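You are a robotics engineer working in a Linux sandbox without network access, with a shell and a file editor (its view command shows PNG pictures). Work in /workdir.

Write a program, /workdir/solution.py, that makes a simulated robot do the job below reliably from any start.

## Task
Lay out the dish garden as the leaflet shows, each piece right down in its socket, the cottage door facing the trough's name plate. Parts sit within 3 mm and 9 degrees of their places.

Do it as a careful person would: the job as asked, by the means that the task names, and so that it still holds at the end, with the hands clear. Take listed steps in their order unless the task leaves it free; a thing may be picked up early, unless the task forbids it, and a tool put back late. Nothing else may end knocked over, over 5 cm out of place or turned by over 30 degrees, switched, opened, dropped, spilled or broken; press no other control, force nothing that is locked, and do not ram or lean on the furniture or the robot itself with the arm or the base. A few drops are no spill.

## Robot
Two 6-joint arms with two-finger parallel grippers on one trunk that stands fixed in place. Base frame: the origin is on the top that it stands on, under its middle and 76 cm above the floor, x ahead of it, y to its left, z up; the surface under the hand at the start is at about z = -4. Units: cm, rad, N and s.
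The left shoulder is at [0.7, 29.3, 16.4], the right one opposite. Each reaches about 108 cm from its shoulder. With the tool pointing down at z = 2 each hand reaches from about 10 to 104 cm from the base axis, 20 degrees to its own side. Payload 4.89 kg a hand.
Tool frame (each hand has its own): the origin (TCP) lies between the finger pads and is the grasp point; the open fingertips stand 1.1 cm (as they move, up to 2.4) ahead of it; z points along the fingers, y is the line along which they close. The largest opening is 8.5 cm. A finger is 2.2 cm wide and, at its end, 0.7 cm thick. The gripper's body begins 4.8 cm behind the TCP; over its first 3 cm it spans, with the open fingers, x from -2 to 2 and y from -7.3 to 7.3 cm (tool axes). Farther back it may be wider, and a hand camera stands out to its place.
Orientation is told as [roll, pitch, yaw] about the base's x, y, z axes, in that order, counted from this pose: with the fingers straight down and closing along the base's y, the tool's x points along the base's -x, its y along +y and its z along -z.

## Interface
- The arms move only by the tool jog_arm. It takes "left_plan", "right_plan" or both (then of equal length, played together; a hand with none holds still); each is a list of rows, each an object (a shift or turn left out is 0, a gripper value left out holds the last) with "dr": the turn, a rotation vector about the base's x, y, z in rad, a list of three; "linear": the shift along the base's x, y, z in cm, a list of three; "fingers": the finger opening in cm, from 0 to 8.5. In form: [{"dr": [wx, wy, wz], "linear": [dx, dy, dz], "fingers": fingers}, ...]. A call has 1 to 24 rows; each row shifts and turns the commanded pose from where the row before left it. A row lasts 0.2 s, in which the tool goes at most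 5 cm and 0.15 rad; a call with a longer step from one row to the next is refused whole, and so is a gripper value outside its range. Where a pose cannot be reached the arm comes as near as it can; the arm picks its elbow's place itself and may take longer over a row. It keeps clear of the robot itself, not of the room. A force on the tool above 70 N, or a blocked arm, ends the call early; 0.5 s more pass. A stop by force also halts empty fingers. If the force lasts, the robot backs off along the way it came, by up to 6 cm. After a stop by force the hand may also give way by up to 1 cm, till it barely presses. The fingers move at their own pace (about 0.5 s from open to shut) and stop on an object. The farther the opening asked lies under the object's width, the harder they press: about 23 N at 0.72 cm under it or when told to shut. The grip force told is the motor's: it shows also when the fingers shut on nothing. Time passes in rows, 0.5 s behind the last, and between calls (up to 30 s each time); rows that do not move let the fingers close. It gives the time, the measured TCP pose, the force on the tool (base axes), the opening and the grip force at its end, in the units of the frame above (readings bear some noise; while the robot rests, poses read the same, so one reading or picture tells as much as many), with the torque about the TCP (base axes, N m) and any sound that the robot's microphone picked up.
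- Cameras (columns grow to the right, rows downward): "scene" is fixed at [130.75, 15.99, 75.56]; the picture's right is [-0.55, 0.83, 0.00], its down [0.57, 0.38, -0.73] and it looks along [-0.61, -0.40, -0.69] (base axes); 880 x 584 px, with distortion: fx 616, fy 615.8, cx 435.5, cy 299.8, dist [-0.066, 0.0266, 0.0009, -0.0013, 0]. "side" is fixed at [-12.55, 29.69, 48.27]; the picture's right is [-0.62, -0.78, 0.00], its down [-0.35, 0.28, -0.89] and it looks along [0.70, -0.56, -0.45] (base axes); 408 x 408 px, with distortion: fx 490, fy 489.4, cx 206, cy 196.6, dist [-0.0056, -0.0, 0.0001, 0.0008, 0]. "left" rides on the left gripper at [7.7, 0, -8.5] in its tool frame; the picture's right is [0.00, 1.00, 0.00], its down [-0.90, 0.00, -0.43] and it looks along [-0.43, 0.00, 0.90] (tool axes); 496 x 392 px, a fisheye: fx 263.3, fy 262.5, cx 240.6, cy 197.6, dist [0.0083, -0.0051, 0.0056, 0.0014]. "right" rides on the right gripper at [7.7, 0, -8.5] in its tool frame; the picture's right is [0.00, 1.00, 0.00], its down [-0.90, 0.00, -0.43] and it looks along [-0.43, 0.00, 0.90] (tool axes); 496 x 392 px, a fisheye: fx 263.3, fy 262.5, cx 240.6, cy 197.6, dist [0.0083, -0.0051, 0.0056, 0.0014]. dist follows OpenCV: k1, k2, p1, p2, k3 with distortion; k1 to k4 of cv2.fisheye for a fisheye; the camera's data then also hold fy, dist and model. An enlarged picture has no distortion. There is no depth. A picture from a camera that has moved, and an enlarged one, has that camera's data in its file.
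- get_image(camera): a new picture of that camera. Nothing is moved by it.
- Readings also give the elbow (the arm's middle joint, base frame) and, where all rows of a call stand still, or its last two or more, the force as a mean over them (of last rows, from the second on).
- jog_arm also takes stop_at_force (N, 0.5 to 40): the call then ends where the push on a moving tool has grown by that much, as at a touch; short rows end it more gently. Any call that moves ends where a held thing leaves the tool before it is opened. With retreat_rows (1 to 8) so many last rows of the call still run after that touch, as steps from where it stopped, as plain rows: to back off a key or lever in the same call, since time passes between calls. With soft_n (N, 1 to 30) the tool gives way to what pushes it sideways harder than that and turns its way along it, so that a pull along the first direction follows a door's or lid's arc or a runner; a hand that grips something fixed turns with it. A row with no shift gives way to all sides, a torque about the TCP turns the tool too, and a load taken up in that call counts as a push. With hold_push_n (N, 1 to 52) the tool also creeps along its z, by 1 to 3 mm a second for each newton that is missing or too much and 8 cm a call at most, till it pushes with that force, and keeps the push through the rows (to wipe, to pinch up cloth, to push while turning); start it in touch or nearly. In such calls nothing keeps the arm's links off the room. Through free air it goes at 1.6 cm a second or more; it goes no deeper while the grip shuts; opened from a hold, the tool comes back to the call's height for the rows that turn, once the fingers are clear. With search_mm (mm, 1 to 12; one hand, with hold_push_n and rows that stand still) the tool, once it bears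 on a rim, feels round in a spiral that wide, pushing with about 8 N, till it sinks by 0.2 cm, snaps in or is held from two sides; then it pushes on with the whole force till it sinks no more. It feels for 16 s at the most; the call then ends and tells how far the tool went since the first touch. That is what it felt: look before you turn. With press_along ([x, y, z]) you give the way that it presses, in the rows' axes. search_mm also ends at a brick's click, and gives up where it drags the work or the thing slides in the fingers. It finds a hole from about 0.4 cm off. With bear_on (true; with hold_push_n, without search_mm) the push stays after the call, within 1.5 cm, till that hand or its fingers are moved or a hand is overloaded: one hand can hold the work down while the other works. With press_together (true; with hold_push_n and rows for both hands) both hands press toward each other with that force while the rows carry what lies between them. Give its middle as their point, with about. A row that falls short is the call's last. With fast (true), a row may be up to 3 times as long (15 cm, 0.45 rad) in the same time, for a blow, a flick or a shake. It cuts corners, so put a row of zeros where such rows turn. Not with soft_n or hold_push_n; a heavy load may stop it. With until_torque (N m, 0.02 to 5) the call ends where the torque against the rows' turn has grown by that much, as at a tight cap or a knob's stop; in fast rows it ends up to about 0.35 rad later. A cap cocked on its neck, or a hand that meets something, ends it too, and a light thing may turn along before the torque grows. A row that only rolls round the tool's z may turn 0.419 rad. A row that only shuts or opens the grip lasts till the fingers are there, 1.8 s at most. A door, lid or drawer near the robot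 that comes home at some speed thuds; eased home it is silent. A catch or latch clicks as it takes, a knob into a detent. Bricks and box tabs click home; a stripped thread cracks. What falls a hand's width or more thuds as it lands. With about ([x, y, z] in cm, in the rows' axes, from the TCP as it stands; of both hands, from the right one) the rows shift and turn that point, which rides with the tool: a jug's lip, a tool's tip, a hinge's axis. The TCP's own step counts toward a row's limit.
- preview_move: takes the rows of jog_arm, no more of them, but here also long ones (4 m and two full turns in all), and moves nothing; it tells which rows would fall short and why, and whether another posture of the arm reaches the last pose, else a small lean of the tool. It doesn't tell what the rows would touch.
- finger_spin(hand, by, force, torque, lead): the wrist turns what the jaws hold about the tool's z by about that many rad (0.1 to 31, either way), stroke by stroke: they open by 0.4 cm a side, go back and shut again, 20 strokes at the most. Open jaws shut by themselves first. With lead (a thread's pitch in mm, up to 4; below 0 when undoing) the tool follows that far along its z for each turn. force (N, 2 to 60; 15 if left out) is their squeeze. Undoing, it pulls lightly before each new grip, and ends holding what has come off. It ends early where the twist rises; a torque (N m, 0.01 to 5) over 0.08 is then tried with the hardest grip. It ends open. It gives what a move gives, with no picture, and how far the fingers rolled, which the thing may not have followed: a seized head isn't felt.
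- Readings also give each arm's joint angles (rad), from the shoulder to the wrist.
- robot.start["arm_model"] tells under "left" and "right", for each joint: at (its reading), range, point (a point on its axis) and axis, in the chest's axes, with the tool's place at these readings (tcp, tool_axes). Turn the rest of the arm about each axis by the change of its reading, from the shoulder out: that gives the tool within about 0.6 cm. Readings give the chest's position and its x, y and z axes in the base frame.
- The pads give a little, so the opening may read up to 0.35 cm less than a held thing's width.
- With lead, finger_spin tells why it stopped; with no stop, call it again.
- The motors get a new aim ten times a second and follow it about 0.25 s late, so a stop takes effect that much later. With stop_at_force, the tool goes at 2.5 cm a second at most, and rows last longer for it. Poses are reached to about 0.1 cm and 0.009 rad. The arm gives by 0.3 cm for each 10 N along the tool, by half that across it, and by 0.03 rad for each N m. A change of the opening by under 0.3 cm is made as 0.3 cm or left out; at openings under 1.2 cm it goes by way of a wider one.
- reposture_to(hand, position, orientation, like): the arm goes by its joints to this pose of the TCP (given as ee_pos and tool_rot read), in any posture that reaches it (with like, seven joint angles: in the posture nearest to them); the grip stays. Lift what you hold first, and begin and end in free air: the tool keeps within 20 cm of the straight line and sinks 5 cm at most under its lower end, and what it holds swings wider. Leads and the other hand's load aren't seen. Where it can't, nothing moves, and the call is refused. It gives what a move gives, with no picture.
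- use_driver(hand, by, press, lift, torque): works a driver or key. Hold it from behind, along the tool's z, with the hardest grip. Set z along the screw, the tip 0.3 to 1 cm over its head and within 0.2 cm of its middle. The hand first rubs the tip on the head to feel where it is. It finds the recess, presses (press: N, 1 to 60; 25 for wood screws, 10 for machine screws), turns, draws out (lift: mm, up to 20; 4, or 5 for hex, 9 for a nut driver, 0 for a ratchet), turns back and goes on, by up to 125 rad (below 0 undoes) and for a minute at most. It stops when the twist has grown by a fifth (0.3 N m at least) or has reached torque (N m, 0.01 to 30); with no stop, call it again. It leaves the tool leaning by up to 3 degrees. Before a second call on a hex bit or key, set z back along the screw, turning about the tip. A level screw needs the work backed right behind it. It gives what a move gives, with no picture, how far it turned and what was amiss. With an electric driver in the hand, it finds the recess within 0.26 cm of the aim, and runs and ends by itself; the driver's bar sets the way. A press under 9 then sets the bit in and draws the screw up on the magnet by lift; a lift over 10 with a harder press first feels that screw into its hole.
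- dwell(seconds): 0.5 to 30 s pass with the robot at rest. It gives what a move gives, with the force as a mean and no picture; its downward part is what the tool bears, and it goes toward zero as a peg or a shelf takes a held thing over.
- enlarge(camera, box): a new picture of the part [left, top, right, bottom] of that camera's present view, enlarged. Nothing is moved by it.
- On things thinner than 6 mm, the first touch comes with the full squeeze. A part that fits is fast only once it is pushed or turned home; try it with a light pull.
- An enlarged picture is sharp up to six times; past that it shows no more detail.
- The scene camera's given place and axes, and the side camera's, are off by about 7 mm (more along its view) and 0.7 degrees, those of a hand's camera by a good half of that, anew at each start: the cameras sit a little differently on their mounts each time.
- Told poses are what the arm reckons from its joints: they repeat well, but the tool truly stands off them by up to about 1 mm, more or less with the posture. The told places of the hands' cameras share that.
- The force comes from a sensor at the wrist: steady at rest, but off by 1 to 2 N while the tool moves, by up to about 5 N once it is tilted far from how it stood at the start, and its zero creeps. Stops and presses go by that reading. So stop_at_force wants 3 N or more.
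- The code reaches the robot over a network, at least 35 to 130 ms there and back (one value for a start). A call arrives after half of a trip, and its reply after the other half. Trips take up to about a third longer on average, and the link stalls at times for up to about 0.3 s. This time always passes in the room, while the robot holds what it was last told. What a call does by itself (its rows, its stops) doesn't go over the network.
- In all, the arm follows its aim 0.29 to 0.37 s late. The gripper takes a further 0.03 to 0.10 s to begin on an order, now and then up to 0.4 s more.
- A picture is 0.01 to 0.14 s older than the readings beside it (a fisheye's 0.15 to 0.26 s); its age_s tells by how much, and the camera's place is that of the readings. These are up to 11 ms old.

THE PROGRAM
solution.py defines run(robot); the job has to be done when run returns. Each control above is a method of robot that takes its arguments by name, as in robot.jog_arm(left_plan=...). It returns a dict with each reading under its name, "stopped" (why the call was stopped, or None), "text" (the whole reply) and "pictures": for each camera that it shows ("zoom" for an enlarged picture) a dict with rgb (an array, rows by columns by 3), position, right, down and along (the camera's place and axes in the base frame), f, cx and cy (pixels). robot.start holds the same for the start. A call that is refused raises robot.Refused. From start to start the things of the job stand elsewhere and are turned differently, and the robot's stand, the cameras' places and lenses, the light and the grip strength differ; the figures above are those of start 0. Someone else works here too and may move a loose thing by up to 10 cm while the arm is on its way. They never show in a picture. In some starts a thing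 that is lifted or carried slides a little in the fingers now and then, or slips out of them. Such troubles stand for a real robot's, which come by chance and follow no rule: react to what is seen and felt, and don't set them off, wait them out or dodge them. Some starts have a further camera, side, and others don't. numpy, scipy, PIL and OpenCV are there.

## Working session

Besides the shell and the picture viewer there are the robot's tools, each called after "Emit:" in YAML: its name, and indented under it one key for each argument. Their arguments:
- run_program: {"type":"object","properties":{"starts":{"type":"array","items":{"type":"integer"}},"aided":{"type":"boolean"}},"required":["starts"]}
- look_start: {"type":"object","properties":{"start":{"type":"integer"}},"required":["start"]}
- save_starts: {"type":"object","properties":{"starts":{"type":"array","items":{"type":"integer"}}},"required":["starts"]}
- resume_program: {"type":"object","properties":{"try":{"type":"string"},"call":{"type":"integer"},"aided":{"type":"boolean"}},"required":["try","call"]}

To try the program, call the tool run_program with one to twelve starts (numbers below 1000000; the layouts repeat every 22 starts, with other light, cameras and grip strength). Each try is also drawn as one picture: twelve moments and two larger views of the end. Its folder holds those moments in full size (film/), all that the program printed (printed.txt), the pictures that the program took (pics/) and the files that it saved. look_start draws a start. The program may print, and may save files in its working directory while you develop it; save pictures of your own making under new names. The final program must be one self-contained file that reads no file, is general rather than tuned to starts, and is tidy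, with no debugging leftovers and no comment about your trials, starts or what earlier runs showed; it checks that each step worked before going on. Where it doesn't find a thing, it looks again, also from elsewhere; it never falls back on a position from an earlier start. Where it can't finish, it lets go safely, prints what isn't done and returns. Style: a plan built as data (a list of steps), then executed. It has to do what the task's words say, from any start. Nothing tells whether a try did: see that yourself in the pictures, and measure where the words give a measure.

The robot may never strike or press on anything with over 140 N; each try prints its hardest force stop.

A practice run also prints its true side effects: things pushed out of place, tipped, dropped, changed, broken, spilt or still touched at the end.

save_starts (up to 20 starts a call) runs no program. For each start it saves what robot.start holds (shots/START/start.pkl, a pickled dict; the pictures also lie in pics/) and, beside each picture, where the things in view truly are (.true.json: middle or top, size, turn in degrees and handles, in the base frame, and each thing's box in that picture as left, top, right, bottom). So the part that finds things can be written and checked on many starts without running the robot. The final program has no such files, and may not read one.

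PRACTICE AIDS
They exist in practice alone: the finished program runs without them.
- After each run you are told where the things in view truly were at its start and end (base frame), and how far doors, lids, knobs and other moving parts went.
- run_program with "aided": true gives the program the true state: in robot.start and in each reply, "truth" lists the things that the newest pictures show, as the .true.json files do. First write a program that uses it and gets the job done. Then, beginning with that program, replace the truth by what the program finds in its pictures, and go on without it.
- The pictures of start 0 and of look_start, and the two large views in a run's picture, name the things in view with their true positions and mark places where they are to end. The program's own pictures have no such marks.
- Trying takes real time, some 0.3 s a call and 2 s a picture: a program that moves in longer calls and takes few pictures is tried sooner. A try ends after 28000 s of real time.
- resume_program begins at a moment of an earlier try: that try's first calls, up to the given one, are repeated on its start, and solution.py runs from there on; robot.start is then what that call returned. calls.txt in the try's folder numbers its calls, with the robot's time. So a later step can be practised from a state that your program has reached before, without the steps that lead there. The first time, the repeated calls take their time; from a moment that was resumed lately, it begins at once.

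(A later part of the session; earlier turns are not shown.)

View /workdir/v/a.png

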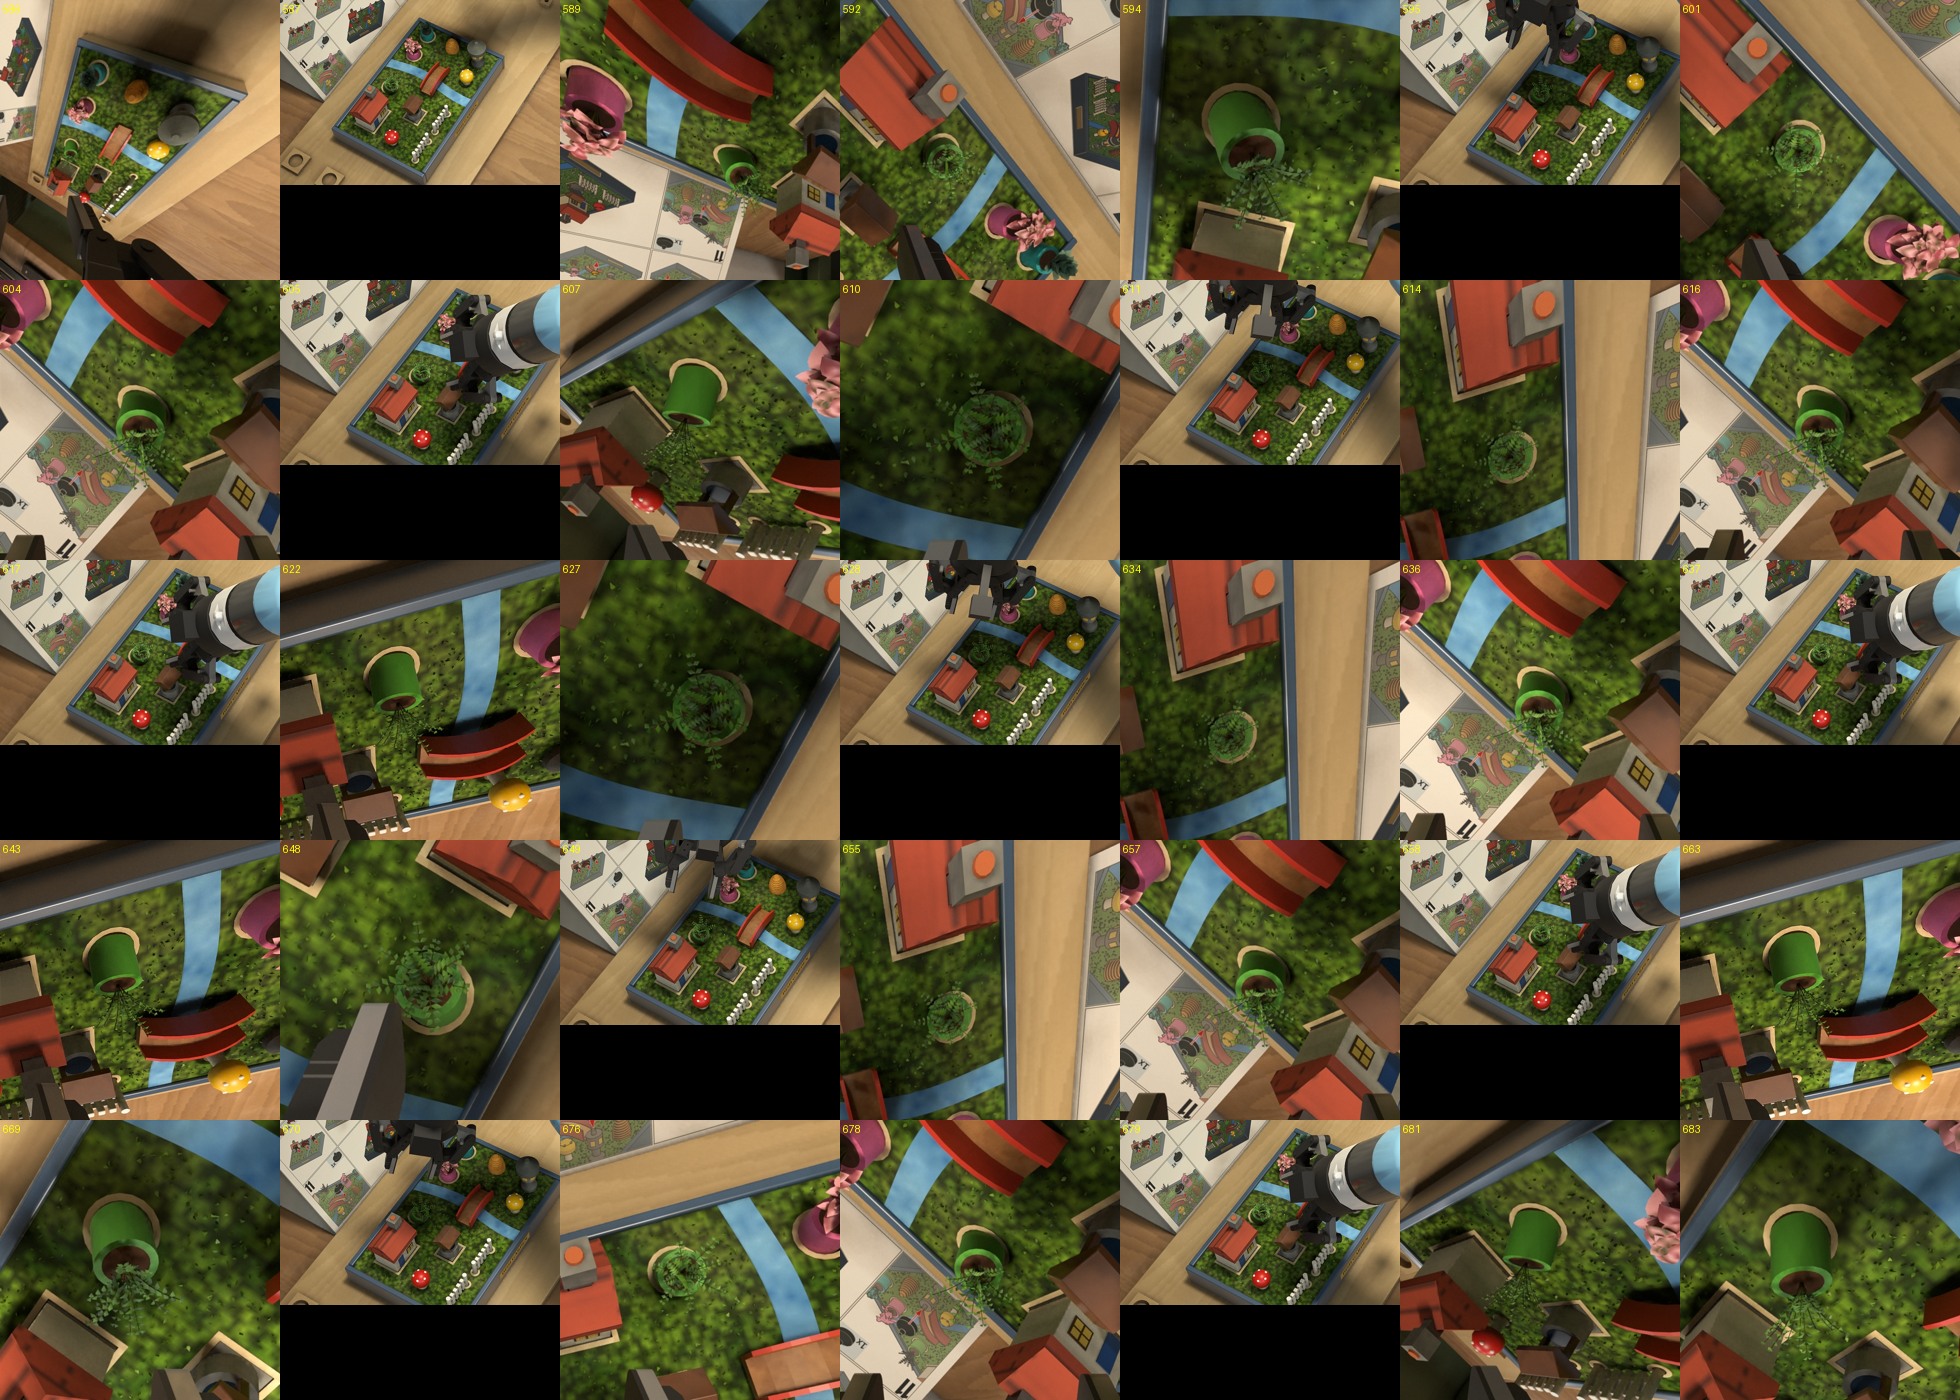

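```bash
cd /workdir; cat src/f_sight.py
```

```text
# ---------------------------------------------------------------- pictures and fitting shapes to them

@dataclass
class Camera:
    """How a camera really sits on its mount, and its colour cast."""
    name: str
    mount: np.ndarray = field(default_factory=lambda: np.eye(4))
    cast: np.ndarray = field(default_factory=lambda: np.zeros(3, np.float32))


@dataclass
class View:
    """An undistorted picture, with the place of its camera, which may be off by about `slack`.

    Its blockers are the things that may hide others in it. A wary view doesn't trust what is seen
    against a blocker either, unless that is plain.
    """
    camera: Camera
    rgb: np.ndarray
    told: np.ndarray
    focal: float
    centre: np.ndarray
    blockers: list
    slack: float
    wary: bool = False

    @classmethod
    def of(cls, camera, picture, blockers=()):
        axes = Rotation.from_matrix(np.column_stack([picture[key] for key in ("right", "down", "along")]))
        return cls(camera, np.ascontiguousarray(picture["rgb"]), pose(picture["position"], axes.as_matrix()),
                   float(picture["f"]), np.array([picture["cx"], picture["cy"]], float) - 0.5, list(blockers),
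                   0.06 if camera.name in SIDES else 0.2)

    @property
    def eye(self):
        return self.told @ self.camera.mount

    def behind(self, blockers):
        return replace(self, blockers=self.blockers + list(blockers))

    def without(self, shape):
        return replace(self, blockers=[blocker for blocker in self.blockers if blocker[0] is not shape])

    def project(self, points):
        """Pixels and depths of points."""
        local = carry(inv(self.eye), points)
        depth = np.maximum(local[..., 2], 1e-3)
        return local[..., :2] / depth[..., None] * self.focal + self.centre, depth

    def rays(self, pixels):
        flat = (np.asarray(pixels, float) - self.centre) / self.focal
        return unit(np.concatenate([flat, np.ones(flat.shape[:-1] + (1,))], axis=-1)) @ self.eye[:3, :3].T

    def holds(self, pixels, border=2):
        return np.all((pixels > border) & (pixels < np.array(self.rgb.shape[1::-1]) - 1 - border), axis=-1)

    def sample(self, pixels, blur=0.0):
        """The picture at a grid of pixels, smoothed over about `blur` pixels."""
        size = 2 * int(blur / 2) + 1
        rgb = cv2.blur(self.rgb, (size, size)) if size > 1 else self.rgb
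        pixels = pixels.astype(np.float32)
        return cv2.remap(rgb, pixels[..., 0], pixels[..., 1], cv2.INTER_LINEAR,
                         borderMode=cv2.BORDER_REPLICATE).astype(np.float32)

    def colours(self, rgb):
        return colours_of(rgb) - self.camera.cast

    def open_range(self, points):
        """How far the view reaches toward each point before a blocker ends it; 0 outside the picture."""
        flat, eye = points.reshape(-1, 3), self.eye[:3, 3]
        ranges, rays = np.where(self.holds(self.project(flat)[0]), np.inf, 0), unit(flat - eye)
        for shape, frame in self.blockers:
            middle = carry(frame, shape.middle) - eye
            close = np.flatnonzero((ranges > 0) & (middle @ middle - (rays @ middle) ** 2 < (shape.radius + 0.3) ** 2))
            for batch in np.array_split(close, -(-len(close) // 4000)) if len(close) else ():
                depth, _ = shape.cast(carry(inv(frame), eye), rays[batch] @ frame[:3, :3], swell=0.06)
                if self.wary and not shape.plain:
                    depth[np.isfinite(depth)] = 0
                ranges[batch] = np.minimum(ranges[batch], depth)
        return ranges.reshape(points.shape[:-1])

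    def shows(self, points):
        return self.open_range(points) > np.linalg.norm(points - self.eye[:3, 3], axis=-1) - 0.2

    def sharpness(self, point):
        """Pixels to a cm at a point."""
        return self.focal / self.project(point)[1]


Edges = namedtuple("Edges", "points pixels normals paints scale")
# An edge found in a picture is a plane through the camera, in which a point of the shape should lie.
Match = namedtuple("Match", "points normals heights weights")


def visible_edges(shape, frame, view, spacing):
    """Spots where the view should show an edge of the shape, with the paints on both sides."""
    eye = carry(inv(frame), view.eye[:3, 3])
    points, tangents = shape.outline(eye, spacing)
    ranges, rays = np.linalg.norm(points - eye, axis=1), unit(points - eye)
    across = np.cross(rays, tangents)
    keep = (np.linalg.norm(across, axis=1) > 0.25) & view.shows(carry(frame, points))
    keep[keep] = shape.cast(eye, rays[keep], swell=-0.02)[0] > ranges[keep] - 0.05
    points, tangents, across = points[keep], tangents[keep], unit(across[keep])
    sides = []
    for sign in (-1, 1):
        rays = unit(points + sign * 0.04 * across - eye)
        reach, parts = shape.cast(eye, rays)
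        reach = np.minimum(reach, 1e3)
        sides.append((shape.paints[parts], reach, shape.normals(eye + reach[:, None] * rays, parts)))
    (paint_a, reach_a, normal_a), (paint_b, reach_b, normal_b) = sides
    crease = (np.abs(reach_a - reach_b) > 0.5) | (np.sum(normal_a * normal_b, axis=1) < 0.85)
    real = ((paint_a != paint_b) | (paint_a != NOTHING) & crease) & (paint_a != LEAVES) & (paint_b != LEAVES)
    pixels, depths = view.project(carry(frame, points))
    normals = unit((view.project(carry(frame, points + 0.01 * tangents))[0] - pixels)[:, ::-1] * [1, -1])
    sideways = view.project(carry(frame, points + 0.01 * across))[0] - pixels
    normals *= np.sign(np.sum(normals * sideways, axis=1))[:, None]
    found = Edges(points, pixels, normals, np.column_stack([paint_a, paint_b]), view.focal / depths)
    return Edges(*(values[real] for values in found))


def fitting_paints(paints, before, after):
    """How well the colours on both sides of possible edges suit the paints expected there."""
    fit = 1.0
    for own, other, colours in ((paints[:, :1], paints[:, 1:], before), (paints[:, 1:], paints[:, :1], after)):
        like = likeness(colours, np.where(own == NOTHING, other, own))
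        fit = fit * np.where(own == NOTHING, 1 - 0.6 * like, 0.2 + 0.8 * like)
    return fit


def match_edges(view, edges, reach):
    """Looks across each expected edge, up to `reach` cm each way, for a step between the right paints."""
    count, side = 12, 3
    if not len(edges.points):
        return Match(edges.points, edges.points, np.zeros(0), np.zeros(0))
    step = np.maximum(reach * edges.scale / count, 0.8)
    offsets = np.arange(-count - side, count + side + 1) * step[:, None]
    lines = edges.pixels[:, None] + offsets[..., None] * edges.normals[:, None]
    along = np.maximum(0.035 * edges.scale, 1.0)[:, None] * edges.normals[:, ::-1] * [1, -1]
    rgb = sum(view.sample(lines + k * along[:, None]) for k in (-1, 0, 1)) / 3
    ahead, behind = rgb[:, side + 1:1 - side], rgb[:, side - 1:-1 - side]
    change = 2 * (ahead - behind) / (ahead + behind + 4 * SHADE_FLOOR)
    light = change.mean(-1, keepdims=True)
    strength = np.sqrt(light[..., 0] ** 2 + 3 * np.sum((change - light) ** 2, -1))
    colours = view.colours(rgb)
    score = strength / (strength + 0.15) * fitting_paints(edges.paints, colours[:, :-2 * side], colours[:, 2 * side:])
    score *= np.exp(-0.5 * (offsets[:, side:-side] / (0.8 * reach * edges.scale[:, None] + 1)) ** 2)
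    peak = (strength[:, 1:-1] >= strength[:, :-2]) & (strength[:, 1:-1] >= strength[:, 2:])
    best = 1 + np.argmax(score[:, 1:-1] * peak, axis=1)
    rows = np.arange(len(best))
    low, top, high = (strength[rows, best + k] for k in (-1, 0, 1))
    offset = (best - count + np.clip((high - low) / (2 * (2 * top - low - high) + 1e-6), -0.5, 0.5)) * step
    weights = np.clip(score[rows, best] * peak[rows, best - 1] / 0.3, 0, 1) * (top > 0.04)
    found = edges.pixels + offset[:, None] * edges.normals
    normals = unit(np.cross(view.rays(found - along), view.rays(found + along)))
    return Match(edges.points, normals, normals @ view.eye[:3, 3], weights)


def misses(match, frame, shift=0.0):
    """How far each spot lies from the edge matched to it."""
    return np.sum(match.normals * (carry(frame, match.points) + shift), axis=1) - match.heights


Fit = namedtuple("Fit", "frame shifts")
EDGE_SPACING, EDGE_NOISE = 0.2, 0.07


def refine(shape, frame, views, prior, reaches=(0.6, 0.35, 0.2, 0.12)):
    """Moves a shape till its edges lie on those in the views, each of which may be off by its slack.

    `prior` gives, for a pose, a vector of how unlikely it is, in standard deviations.
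    """
    shifts = np.zeros((len(views), 3))
    slacks = np.repeat([view.slack for view in views], 3)
    size = 6 + 3 * len(views)
    for reach in reaches:
        matches = [match_edges(view, visible_edges(shape, shifted(frame, shift), view, EDGE_SPACING), reach)
                   for view, shift in zip(views, shifts)]
        for _ in range(3):
            doubt = prior(frame)
            slopes = np.zeros((len(doubt), size))
            slopes[:, :6] = np.array([prior(nudged(frame, twist)) - doubt for twist in 1e-4 * np.eye(6)]).T / 1e-4
            normal = slopes.T @ slopes + np.diag(np.r_[np.full(6, 0.1), slacks ** -2.0])
            pull = slopes.T @ doubt + np.r_[np.zeros(6), shifts.ravel() / slacks ** 2]
            for index, match in enumerate(matches):
                miss = misses(match, frame, shifts[index])
                slopes = np.zeros((len(miss), size))
                slopes[:, :3] = slopes[:, 6 + 3 * index:9 + 3 * index] = match.normals
                slopes[:, 3:6] = np.cross(match.points @ frame[:3, :3].T, match.normals)
                weighted = slopes.T * match.weights / (1 + (3 * miss / reach) ** 2) / (EDGE_NOISE + reach / 4) ** 2
                normal, pull = normal + weighted @ slopes, pull + weighted @ miss
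            step = -np.linalg.solve(normal, pull)
            frame, shifts = nudged(frame, step[:6]), shifts + step[6:].reshape(-1, 3)
    return Fit(frame, shifts)


def near(frame, shift_spread, turn_spread, axes=np.eye(3), about=np.zeros(3)):
    """A prior: the pose is close to this one, with spreads along and round these axes at a point of its own."""
    def prior(other):
        shift = (carry(other, about) - carry(frame, about)) @ axes
        return np.r_[shift / shift_spread, turn_of(other[:3, :3] @ frame[:3, :3].T) @ axes / turn_spread]
    return prior


POT_IN_LEAVES = 0.3


class Patch:
    """A small square of a view, taken across the line of sight to a spot."""

    def __init__(self, view, spot, half, cell):
        self.spot, self.cell, self.eye = spot, cell, view.eye[:3, 3]
        self.sight, self.range = unit(spot - self.eye), np.linalg.norm(spot - self.eye)
        right = unit(np.cross(view.eye[:3, 1], self.sight))
        self.axes = np.array([right, np.cross(self.sight, right)])
        points = self.grid(half)
        self.colours = view.colours(view.sample(view.project(points)[0], cell * view.sharpness(spot)))
        self.open_range = view.open_range(points)
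        self.shown = np.float32(self.open_range > self.range - 2.0)
        self.maps = {}

    def grid(self, half):
        steps = np.arange(-int(half / self.cell), int(half / self.cell) + 1) * self.cell
        return self.spot + np.stack(np.meshgrid(steps, steps), axis=-1) @ self.axes

    def cells(self, points):
        """Column and row offsets from the middle cell at which points are seen."""
        rays = points - self.eye
        return rays @ self.axes.T * (self.range / (rays @ self.sight))[..., None] / self.cell

    def like(self, paint):
        if paint not in self.maps:
            self.maps[paint] = np.float32(likeness(self.colours, paint))
        return self.maps[paint]

    def paints(self, shape, rotation):
        """The depths and paints that a shape would show with its middle at the spot."""
        rays = unit(self.grid(shape.radius + 0.5) - self.eye)
        depths, parts = shape.cast(shape.middle + (self.eye - self.spot) @ rotation, rays.reshape(-1, 3) @ rotation)
        return depths.reshape(rays.shape[:2]), shape.paints[parts].reshape(rays.shape[:2])

    def sketch(self, shape, rotation):
        """Those depths, the cells of leaves, and for each paint its cells and the ones just outside beside them."""
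        depths, paints = self.paints(shape, rotation)
        kernel = np.ones((2 * int(0.45 / self.cell) + 1,) * 2, np.uint8)
        leaves = paints == LEAVES
        outside = (cv2.dilate(np.uint8(leaves), kernel, iterations=2) == 0) & (paints == NOTHING)
        areas = [(paint, paints == paint) for paint in np.unique(paints[paints > LEAVES])]
        return depths, leaves, [(paint, own, (cv2.dilate(np.uint8(own), kernel) > 0) & outside) for paint, own in areas]

    def misplaced(self, shape):
        """For each cell, how much more of a pot's paint it shows than leaves would."""
        return self.like(shape.mark) - POT_IN_LEAVES

    def scores(self, shape, rotation):
        """For each place of the shape's middle: how well its paints agree, and what share of it is in sight."""
        depths, leaves, areas = self.sketch(shape, rotation)
        inside = sum((own for _, own, _ in areas), np.zeros(depths.shape, np.float32))
        shown = cv2.matchTemplate(self.shown, inside, cv2.TM_CCORR)
        if leaves.any():
            misplaced = cv2.matchTemplate(self.misplaced(shape) * self.shown, np.float32(leaves), cv2.TM_CCORR)
            shown += np.maximum(misplaced, 0)
        agreed = sum(cv2.matchTemplate(self.like(paint) * self.shown, np.float32(own) - around, cv2.TM_CCORR)
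                     for paint, own, around in areas)
        return agreed / np.maximum(shown, 0.3 * inside.sum() + 1), np.minimum(shown / (inside.sum() + 1), 1)


def edges_borne_out(shape, frame, view):
    """From 0 to 1, for each spot on the shape's visible edges, how well the view shows an edge there."""
    edges = visible_edges(shape, frame, view, EDGE_SPACING)
    match = match_edges(view, edges, 0.15)
    return match.weights * np.exp(-0.5 * (misses(match, frame) / (0.06 + 0.8 / edges.scale)) ** 2)


def agreement(shape, frame, view):
    """From 0 to 1, how well a view bears out the paints and edges of a shape; and how much that view counts."""
    middle = carry(frame, shape.middle)
    patch = Patch(view, middle, shape.radius + 0.5, 0.12)
    depths, leaves, areas = patch.sketch(shape, frame[:3, :3])
    shown, behind = patch.open_range > depths - 0.2, patch.open_range > patch.range + 1.0
    painted = sum(np.sum(own & shown) for _, own, _ in areas)
    seen = painted + max(patch.misplaced(shape)[leaves & shown].sum(), 0)
    if seen < 20:
        return 0.0, 0.0
    paints = sum(patch.like(paint)[own & shown].sum() - 0.5 * patch.like(paint)[around & behind].sum()
                 for paint, own, around in areas)
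    close = edges_borne_out(shape, frame, view)
    share = seen / np.isfinite(depths).sum()
    agreed = (max(paints, 0) + painted * close.sum() / max(len(close), 1)) / (2 * seen)
    return agreed, share * min(np.sqrt(view.sharpness(middle) / 40), 1)


def quality(shape, fit, views):
    """The agreement of all views together; it sinks where they hardly show the shape."""
    agreed, counts = np.array([agreement(shape, shifted(fit.frame, shift), view)
                               for view, shift in zip(views, fit.shifts)]).T
    strain = max(np.linalg.norm(shift) / max(view.slack, 0.06) for view, shift in zip(views, fit.shifts))
    return agreed @ counts / max(counts.sum(), 0.3) - 0.02 * max(strain - 3, 0)


def level_fit(shape, frame, view, yaw_spread=0.002):
    """The pose of a shape that can only have slid a little, and the share of its edges that the view bears out."""
    prior = near(frame, np.array([0.4, 0.4, 0.04]), np.array([0.002, 0.002, yaw_spread]))
    best = frame, 0.0
    for start in 0.5 * np.array([0 * X, X, Y, -X, -Y]):
        fitted = refine(shape, shifted(frame, start), [replace(view, slack=0.01)], prior, (0.35, 0.2, 0.1)).frame
        close = edges_borne_out(shape, fitted, view)
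        if (share := close.sum() / max(len(close), 25)) > best[1] + 0.08:
            best = fitted, share
        if share > 0.75:
            break
    return best


def displacement(view, shape, frame, in_front):
    """How far to the side a view shows a shape from where that is; nothing if it hardly shows the shape."""
    fitted, share = level_fit(shape, frame, view.without(shape).behind(in_front))
    REG.append((view.camera.name[0], round(float(share), 2), (fitted - frame)[:2, 3].round(2).tolist()))  #DBG
    return (fitted - frame)[:3, 3] * (share > 0.3)


def registered(view, shape, frame, in_front):
    """The view moved sideways, so that it shows a shape where that is known to be."""
    offset = displacement(view, shape, frame, in_front)
    return replace(view, told=shifted(view.told, -offset), slack=0.04) if offset.any() else view


def fit_about(shape, frame, views, axes, spreads, wide_spreads):
    """The pose and quality of a shape that should be within the spreads of this pose, along and round these axes.

    A pose within the wide spreads is taken only where it suits the views clearly better.
    """
    def fitted(start, spreads, reaches):
        prior = near(frame, np.array(spreads[:3]), np.array(spreads[3:]), axes, shape.middle)
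        fit = refine(shape, start, views, prior, reaches)
        return fit.frame, quality(shape, fit, views), np.sum(prior(fit.frame) ** 2)

    close = fitted(frame, spreads, (0.4, 0.2, 0.12))
    middle = pose(carry(frame, shape.middle))
    twists = [np.zeros(6)] + [size * wide_spreads[k] * np.eye(6)[k] for k in range(6) if wide_spreads[k] > 0.12
                              for size in ((-1.5, 1.5) if close[1] > 0.6 else (-3, -1.5, 1.5, 3))]
    starts = [nudged(middle, np.r_[axes @ twist[:3], axes @ twist[3:]]) @ inv(middle) @ frame for twist in twists]
    fits = [fitted(start, wide_spreads, (0.5, 0.3, 0.2, 0.12)) for start in starts]
    wide = max(fits, key=lambda fit: fit[1] - 0.005 * fit[2])
    return (wide if wide[1] - 0.005 * wide[2] > close[1] + 0.06 else close)[:2]
```

```bash
cd /workdir; cat src/i_finding.py src/d_paints.py; cat dev/lib.py
```

```text
# ---------------------------------------------------------------- finding pieces

Finding = namedtuple("Finding", "quality frame standing")
UNSEEN = Finding(0.0, None, False)
SURE, CLEAR, LIKELY, POSSIBLE, FAINT = 0.75, 0.65, 0.55, 0.35, 0.25
HALF_TURN = pose(rotation=spin(np.pi * Z))


def tilt_of(frame):
    return angle_between(frame[..., :3, 2], Z)


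def standing_on(level, frame):
    """A prior: the piece stands upright at this level, near this pose."""
    def prior(other):
        return np.r_[other[:2, 2] / 0.004, (other[2, 3] - level) / 0.04, other[:2, 3] - frame[:2, 3]]
    return prior


def best_of(findings):
    return max([UNSEEN, *findings], key=lambda finding: finding.quality)


def facing(shape, frame, views):
    """How much better the colours suit this pose than the one half a turn on, over the cm2 where they differ."""
    total = 0.0
    for view in views:
        patch = Patch(view, carry(frame, shape.middle), shape.radius + 0.5, 0.1)
        (depths, ours), (_, theirs) = (patch.paints(shape, turned[:3, :3]) for turned in (frame, frame @ HALF_TURN))
        cells = (ours != theirs) & (np.minimum(ours, theirs) > LEAVES) & (patch.open_range > depths - 0.2)
        if cells.any():
            (a, peak_a), (b, peak_b) = (paint_density(patch.colours[cells], paints[cells]) for paints in (ours, theirs))
            total += np.log((a / peak_a + 0.01) / (b / peak_b + 0.01)).sum() * patch.cell ** 2
    return total


class Search:
    """Looks in some views for a piece of a kind whose middle is within `span` of a spot."""

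    def __init__(self, kind, views, spot, span, space):
        self.kind, self.shape, self.space, self.solids = kind, kind.shape, space, impassable(space)
        self.views = views = [replace(view, wary=True) for view in views]
        steps = np.arange(-span, span + 1e-6, 0.2)
        places = spot + np.stack(np.meshgrid(steps, steps, np.arange(-2.1, 2.2, 0.3)), axis=-1).reshape(-1, 3)
        over_table = within(carry(inv(space.room), places), TABLE_X, TABLE_Y, -0.5)
        self.places = places[over_table & (distance_to(self.solids, places, 1.0) > 0.2)]
        self.heights = self.places[:, 2] - ground_under(space.trough, self.places)
        self.patches = [Patch(view, spot, self.shape.radius + 2.0 + span, 0.2) for view in views]
        self.worths = [min(np.sqrt(view.sharpness(spot) / 40), 1) for view in views]
        size = len(self.patches[0].shown) - len(self.patches[0].grid(self.shape.radius + 0.5)) + 1
        self.lookups = [np.clip(np.round(patch.cells(self.places)).astype(int) + size // 2, 0, size - 1) @ [1, size]
                        for patch in self.patches]

    def placed(self, rotation, count=None):
        """The score and pose of the best place for this rotation, by the paints in the first `count` views."""
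        if not len(self.places):
            return -1.0, None
        agreed = counted = 0.0
        for patch, worth, lookup in zip(self.patches[:count], self.worths, self.lookups):
            score, share = patch.scores(self.shape, rotation)
            agreed += (worth * score * share).ravel()[lookup]
            counted += (worth * share).ravel()[lookup]
        gap = np.abs(self.heights + ((self.kind.body.corners - self.shape.middle) @ rotation[2]).min())
        scores = agreed / np.maximum(counted, 0.3) - 0.08 * np.minimum(gap, 1.5)
        best = scores.argmax()
        return scores[best], pose(self.places[best] - rotation @ self.shape.middle, rotation)

    def rough(self, rotations, count):
        if len(rotations) > 100:
            rotations = sorted(rotations, key=lambda rotation: -self.placed(rotation, 1)[0])[:60]
        found = sorted((self.placed(rotation) for rotation in rotations), key=lambda entry: -entry[0])
        return [frame for score, frame in found[:count] if score > FAINT]

    def settle(self, frame, standing):
        """What comes of fitting the piece's edges, starting at this pose."""
        levels = ground_under(self.space.trough, frame[:3, 3] + 0.6 * np.array([X, Y, -X, -Y]))
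        level = levels[np.abs(levels - frame[2, 3]).argmin()]
        prior = standing_on(level, frame) if standing else near(frame, 0.4, 0.3, about=self.shape.middle)
        fit = refine(self.shape, frame, self.views, prior, (0.5, 0.3, 0.15))
        if self.kind.repeats == 1 and facing(self.shape, fit.frame, self.views) < 0:
            fit = fit._replace(frame=fit.frame @ HALF_TURN)
        sunk = -distance_to(self.solids, carry(fit.frame, self.kind.body.corners), 1.0).min()
        doubt = 0.3 * max(sunk - 0.4, 0)
        if not standing:
            reach = around(carry(fit.frame, self.shape.middle), self.shape.radius)
            by_a_step = np.ptp(ground_under(self.space.trough, reach)) > 0
            off_rest = 0 if by_a_step else angle_between(self.kind.rests, fit.frame[2, :3]).min()
            doubt += 0.04 + 0.015 * tilt_of(fit.frame) + np.interp(off_rest / DEG, (6, 14), (0, 0.07))
        return Finding(quality(self.shape, fit, self.views) - doubt, fit.frame, standing)

    def standing(self):
        return best_of(self.settle(frame, True) for frame in self.rough(self.kind.upright(), 2))

    def around(self, frame):
        """The best finding that starts from about this pose's rotation, or from one that looks alike."""
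        turned = [self.placed((frame @ turn)[:3, :3])[1] for turn in [np.eye(4)] + self.kind.look_alikes()]
        return best_of(self.settle(start, False) for start in turned if start is not None)

    def upright_or_leaning(self):
        standing = self.standing()
        return best_of([standing, self.settle(standing.frame, False)]) if standing.quality > 0 else standing

    def tumbled(self, starts=18):
        frames = self.rough(np.concatenate([self.kind.upright(), self.kind.tumbled()]), starts)
        best = best_of(self.settle(frame, False) for frame in frames)
        return best_of([best, self.around(best.frame)]) if best.quality > POSSIBLE else best


def marked_spots(view, marks, space):
    """For each of these paints, the places on the table where the view shows a patch of it, with its strength."""
    cell = 0.3
    points = carry(space.room, level_grid((TABLE_X[0] - 2, TABLE_X[1]), TABLE_Y, 0, cell))
    points[..., 2] = ground_under(space.trough, points) + 2.0
    shown = replace(view, wary=True).shows(points) & (distance_to(space.furniture(), points, 2.0) > 0.5)
    if not shown.any():
        return {}
    colours = view.colours(view.sample(view.project(points)[0], 0.2 * np.median(view.sharpness(points[shown]))))
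    spots = {}
    for mark in marks:
        like = np.float32(likeness(colours, mark) * shown)
        blobs = cv2.GaussianBlur(like, (0, 0), 0.7 / cell) - cv2.GaussianBlur(like, (0, 0), 2.5 / cell)
        peaks = (blobs > 0.12) & (blobs >= cv2.dilate(blobs, np.ones((15, 15), np.uint8)))
        spots[mark] = list(zip(blobs[peaks], points[peaks] - 0.4 * Z))
    return spots


def views_of(views, spot, count=2):
    """The views that show a spot best, each from another place."""
    probes = spot + 1.5 * np.vstack([np.eye(3), -np.eye(3)[:2], np.zeros(3)])
    ranked = sorted(((view.shows(probes).mean() ** 2 * np.sqrt(view.sharpness(spot)), index)
                     for index, view in enumerate(views)), reverse=True)
    chosen = []
    for worth, index in ranked:
        sight = views[index].eye[:3, 3] - spot
        if worth > 0.4 and all(angle_between(sight, other.eye[:3, 3] - spot) > 0.1 for other in chosen):
            chosen.append(views[index])
    return chosen[:count]


@dataclass(eq=False)
class Piece:
    """A piece of the kit: its step in the plan, its pose where that is known, and how well it is known."""
    kind: Kind
    step: tuple = None
    frame: np.ndarray = None
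    standing: bool = False
    quality: float = 0.0
    studied: bool = False
    seated: bool = False
    last_seen: np.ndarray = None
    doubted: np.ndarray = None
    rejected: list = field(default_factory=list)
    shunned: list = field(default_factory=list)

    @property
    def middle(self):
        return carry(self.frame, self.kind.shape.middle)

    def found(self, finding, studied=False):
        (self.quality, self.frame, self.standing), self.studied, self.seated = finding, studied, False

    def lost(self, near_spot):
        self.found(UNSEEN)
        self.last_seen = near_spot


def in_the_way(pieces, but=None):
    return [(piece.kind.shape, piece.frame) for piece in pieces if piece.frame is not None and piece is not but]


def is_taken(pieces, point):
    return any(shape.distance(carry(inv(frame), point)) < 0.5 for shape, frame in in_the_way(pieces))


def discover(pieces, new_views, other_views, space):
    """Looks through the new views for the pieces whose places aren't known, the surest first.

    A faint likeness is worth following up only for a piece that has not led astray more than once.
    """
    marks = {piece.kind.mark for piece in pieces if piece.frame is None}
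    spots = {mark: [] for mark in marks}
    for view in new_views:
        for mark, found in marked_spots(view.behind(in_the_way(pieces)), marks, space).items():
            spots[mark] += found
    for thorough, enough in ((False, SURE), (True, LIKELY)):
        views = [view.behind(in_the_way(pieces)) for view in new_views + other_views]
        offers = []
        for kind in dict.fromkeys(piece.kind for piece in pieces if piece.frame is None):
            for spot in [spot for spot in distinct(spots[kind.mark]) if not is_taken(pieces, spot)][:8]:
                if chosen := views_of(views, spot):
                    search = Search(kind, chosen, spot, 2.6, space)
                    offers.append((best_of([search.standing(), search.tumbled(6) if thorough else UNSEEN]), kind))
        for finding, kind in sorted(offers, key=lambda offer: -offer[0].quality):
            piece = next((piece for piece in pieces if piece.kind is kind and piece.frame is None), None)
            if piece and finding.quality > (FAINT if thorough and len(piece.rejected) < 2 else enough):
                middle = carry(finding.frame, kind.shape.middle)
                doubted = sum(np.linalg.norm(middle - spot) < 2 for spot, _ in piece.rejected)
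                if doubted <= (finding.quality > SURE) and not is_taken(pieces, middle):
                    piece.found(finding)
                    note("found", piece, finding)  #DBG


def distinct(spots):
    """The spots by falling strength, without those that lie by a stronger one."""
    kept = []
    for _, spot in sorted(spots, key=lambda entry: -entry[0]):
        if all(np.linalg.norm(spot - other) > 2.2 for other in kept):
            kept.append(spot)
    return kept
# ---------------------------------------------------------------- colours

SHADE_FLOOR = 4.0
NEUTRAL = np.array([0.02, -0.08])
# Log brightness, redness and blueness of each paint once the moss has its own colour, then how
# far its strength and its hue stray. What "leaves" look like is left open.
PAINTS = {
    "wood": (4.7, 0.28, -0.42, 0.07, 0.045), "leaves": (4.0, 0.0, -0.5, 1.0, 1.0),
    "moss": (4.26, -0.21, -1.0, 0.25, 0.10), "ring": (5.3, 0.13, -0.32, 0.08, 0.05),
    "plaster": (5.1, 0.13, -0.25, 0.06, 0.03), "recess": (4.8, 0.13, -0.24, 0.05, 0.03),
    "white": (5.0, 0.14, -0.22, 0.07, 0.03), "stem": (4.8, 0.16, -0.26, 0.07, 0.025),
    "stone": (4.4, 0.08, -0.17, 0.07, 0.03), "slate": (4.2, 0.04, -0.17, 0.055, 0.03),
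    "bore": (3.4, 0.0, -0.06, 0.08, 0.06), "blue": (4.1, -0.38, 0.39, 0.25, 0.12),
    "amber": (4.6, 0.25, -0.86, 0.17, 0.06), "panes": (4.3, 0.28, -0.95, 0.55, 0.08),
    "brick": (4.3, 0.80, -0.36, 0.10, 0.05), "flue": (3.5, 0.72, -0.20, 0.18, 0.09),
    "clay": (4.5, 0.65, -0.54, 0.09, 0.05), "red": (4.1, 1.44, -0.28, 0.38, 0.15),
    "yellow": (4.3, 0.32, -2.0, 0.75, 0.10), "timber": (4.0, 0.43, -0.40, 0.11, 0.055),
    "water": (3.1, -0.40, 0.30, 0.28, 0.10), "deck": (4.4, 0.42, -0.54, 0.10, 0.04),
    "rail": (4.0, 1.05, -0.42, 0.22, 0.15), "soil": (3.5, 0.44, -0.47, 0.14, 0.08),
    "straw": (4.3, 0.48, -1.11, 0.18, 0.05), "lime": (3.9, -0.54, -1.19, 0.16, 0.10),
    "pink": (4.3, 0.84, 0.21, 0.11, 0.10), "teal": (4.2, -0.90, -0.12, 0.22, 0.08),
}
PAINT_NAMES = list(PAINTS)
PAINT_TABLE = np.array(list(PAINTS.values()), np.float32)
WOOD, LEAVES, MOSS, NOTHING = 0, 1, 2, -1
BRIGHTNESS_SPREAD = 0.5


def colours_of(rgb):
    """Log brightness, and how much more red and more blue there is than green, less the warmth that shade brings."""
    red, green, blue = np.moveaxis(np.log(rgb + SHADE_FLOOR), -1, 0)
    light = (red + green + blue) / 3
    shade = 4.5 - light
    return np.stack([light, red - green - 0.06 * shade, blue - green + 0.08 * shade], axis=-1)


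def paint_density(colours, paints):
    """The density of these paints at these colours, and their highest density."""
    light, red, blue, strength, hue = np.moveaxis(PAINT_TABLE[paints], -1, 0)
    way = unit(np.stack([red, blue], axis=-1) - NEUTRAL).astype(np.float32)
    off_red, off_blue = colours[..., 1] - red, colours[..., 2] - blue
    square = (((colours[..., 0] - light) / BRIGHTNESS_SPREAD) ** 2
              + ((off_red * way[..., 0] + off_blue * way[..., 1]) / strength) ** 2
              + ((off_blue * way[..., 0] - off_red * way[..., 1]) / hue) ** 2)
    return np.exp(-square / 2) / (strength * hue), 1 / (strength * hue)


def likeness(colours, paints):
    """From 0 to 1, how sure it is that these colours are these paints rather than wood, moss or anything else."""
    density, peak = paint_density(colours, paints)
    rivals = sum(np.where(np.asarray(paints) == rival, 0, paint_density(colours, rival)[0]) for rival in (WOOD, MOSS))
    return density / (density + rivals + 0.01 * peak)
import glob,os,sys
os.environ.setdefault('OPENBLAS_NUM_THREADS','1')
for _f in sorted(glob.glob(os.environ.get('SRC','/workdir/src')+'/[a-z]_*.py')): exec(compile(open(_f).read(),_f,'exec'))
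import pickle,json,time
sys.path.insert(0,'/workdir/dev')
from mont import mont
np.set_printoptions(precision=2,suppress=True,linewidth=160)
def start(i): return pickle.load(open(f'/workdir/shots/{i}/start.pkl','rb'))
def truth(i):
    T={}
    for f in glob.glob(f'/workdir/shots/{i}/pics/000_*.true.json'):
        for th in json.load(open(f))['things']: T[(th['name'],tuple(th['centre']))]=th
    return list(T.values())
def stand(i):
    f=[t['centre'] for t in truth(i) if t['name']=='picket fence']; f=np.mean(f,0); return np.round(f[:2]-[40.5,-20.95])
def logs(runs=(0,17,3,21,14,5),tag='012'):
    out=[]
    for i in runs:
        for e in pickle.load(open(f'/workdir/runs/{tag}_start{i}/log.pkl','rb')): e['start']=i; out.append(e)
    return out
def draw(view,items,scale=1,reach=None):
    im=cv2.resize(view.rgb[...,::-1],None,fx=scale,fy=scale,interpolation=cv2.INTER_AREA if scale<1 else cv2.INTER_CUBIC).copy()
    for sh,fr in items:
        e=visible_edges(sh,fr,view,0.08)
        for p in e.pixels: cv2.circle(im,tuple(np.round(((p+.5)*scale-.5)*8).astype(int)),6,(0,255,0),-1,cv2.LINE_AA,3)
    return im
TNAME={'plug echeveria':'echeveria','plug nerve plant':'nerve plant','plug fern':'fern','cottage':'cottage','cottage roof':'cottage roof','cottage chimney':'chimney','straw beehive':'beehive','garden bridge':'bridge','wishing well':'well','red':'red toadstool','yellow':'yellow toadstool','picket fence':'fence','lantern post':'lantern post','lantern firebox':'firebox','lantern roof':'lantern roof'}

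O=np.array([79.8,-19.275,0])
def undist(cam,p,zoom=1):
    K=np.array([[p['f'],0,p['cx']-.5],[0,p.get('fy',p['f']),p['cy']-.5],[0,0,1]]); K2=K.copy(); K2[1,1]=K[0,0]
    im=cv2.undistort(np.ascontiguousarray(p['rgb']),K,np.array(p['dist'],float),None,K2); q=dict(p); q['rgb']=im; return View.of(cam,q)
def blockers_of(state,cam):
    out=[]
    for h in SIDES:
        T=pose(state[h+'_ee_pos'],Rotation.from_euler('xyz',state[h+'_tool_rot']).as_matrix()@TOOL_DOWN)
        out+=arm_blockers(h,np.delete(state[h+'_joint angles'],2),T,state[h+'_opening'],h==cam)
    return out
def kname(t): return TNAME.get(t['name'],'toadstool')
def new_pieces(): return [Piece(k) for k in KINDS.values()]+[Piece(KINDS['fence'])]
def compare(p,T):
    """error of piece against the truth list"""
    if p.frame is None: return None
    c=[t for t in T if kname(t)==p.kind.name or (kname(t)=='toadstool' and 'toadstool' in p.kind.name)]
    t=min(c,key=lambda t:np.linalg.norm(t['centre']-p.middle)); mid=carry(p.frame,[0,0,t['size'][2]/2])
    dy=(yaw_of(p.frame)/DEG-t['yaw']-180); per=360/max(p.kind.repeats,1); dy=(dy+per/2)%per-per/2 if p.kind.repeats and t['tilt']<30 else 0
    return mid-t['centre'],tilt_of(p.frame)/DEG,t['tilt'],dy
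def logviews(i,cal):
    T,c=cal[i]; cams={n:Camera(n,*c[n]) for n in c}; L=logs([i])
    for e in L: e['view']=View.of(cams[e['cam']],e['pic'],blockers_of(e['state'],e['cam'])+fixed(T,T))
    return T,L
def note(*a,**k): pass
PLAN=LEAFLET
def fixed(T,room): return [(TRAY_SHAPE,T)]+[(s,room) for s in SCREENS]
def space_at(T):
    sp=Space(); sp.fixtures=FURNITURE; sp.room[:]=T; sp.trough[:]=T; return sp
def load_note(run,n):
    d=pickle.load(open(glob.glob(f'/workdir/runs/{run}/n{n:03d}_*.pkl')[0],'rb')); T=d['trough']; vs=[]
    for v in d['views']:
        cam=Camera(v['cam'],v['mount'],v['cast'])
        vs.append(View(cam,cv2.imdecode(v['png'],1),v['told'],v['focal'],v['centre'],blockers_of(v['state'],v['cam'])+fixed(T,d.get('room',T)),v.get('slack',.2 if v['cam']=='scene' else .06)))
    d['vs']=vs; d['space']=space_at(T); d['space'].room[:]=d.get('room',T); return d
def pic_view(run,n,cam,blockers):
    p=json.load(open(f'/workdir/runs/{run}/pics/{n:03d}_zoom.json')); p['rgb']=cv2.imread(f'/workdir/runs/{run}/pics/{n:03d}_zoom.png')[...,::-1]
    return View.of(cam,p,blockers)
def true_err(kind,frame,T):
    c=[t for t in T if kname(t)==kind.name or (kname(t)=='toadstool' and 'toadstool' in kind.name and 'toad' in t['name'])]
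    if not c or frame is None: return None
    t=min(c,key=lambda t:np.linalg.norm(t['centre']-carry(frame,kind.shape.middle)))
    return carry(frame,[0,0,t['size'][2]/2])-t['centre'],round(tilt_of(frame)/DEG,1),t['tilt']
```

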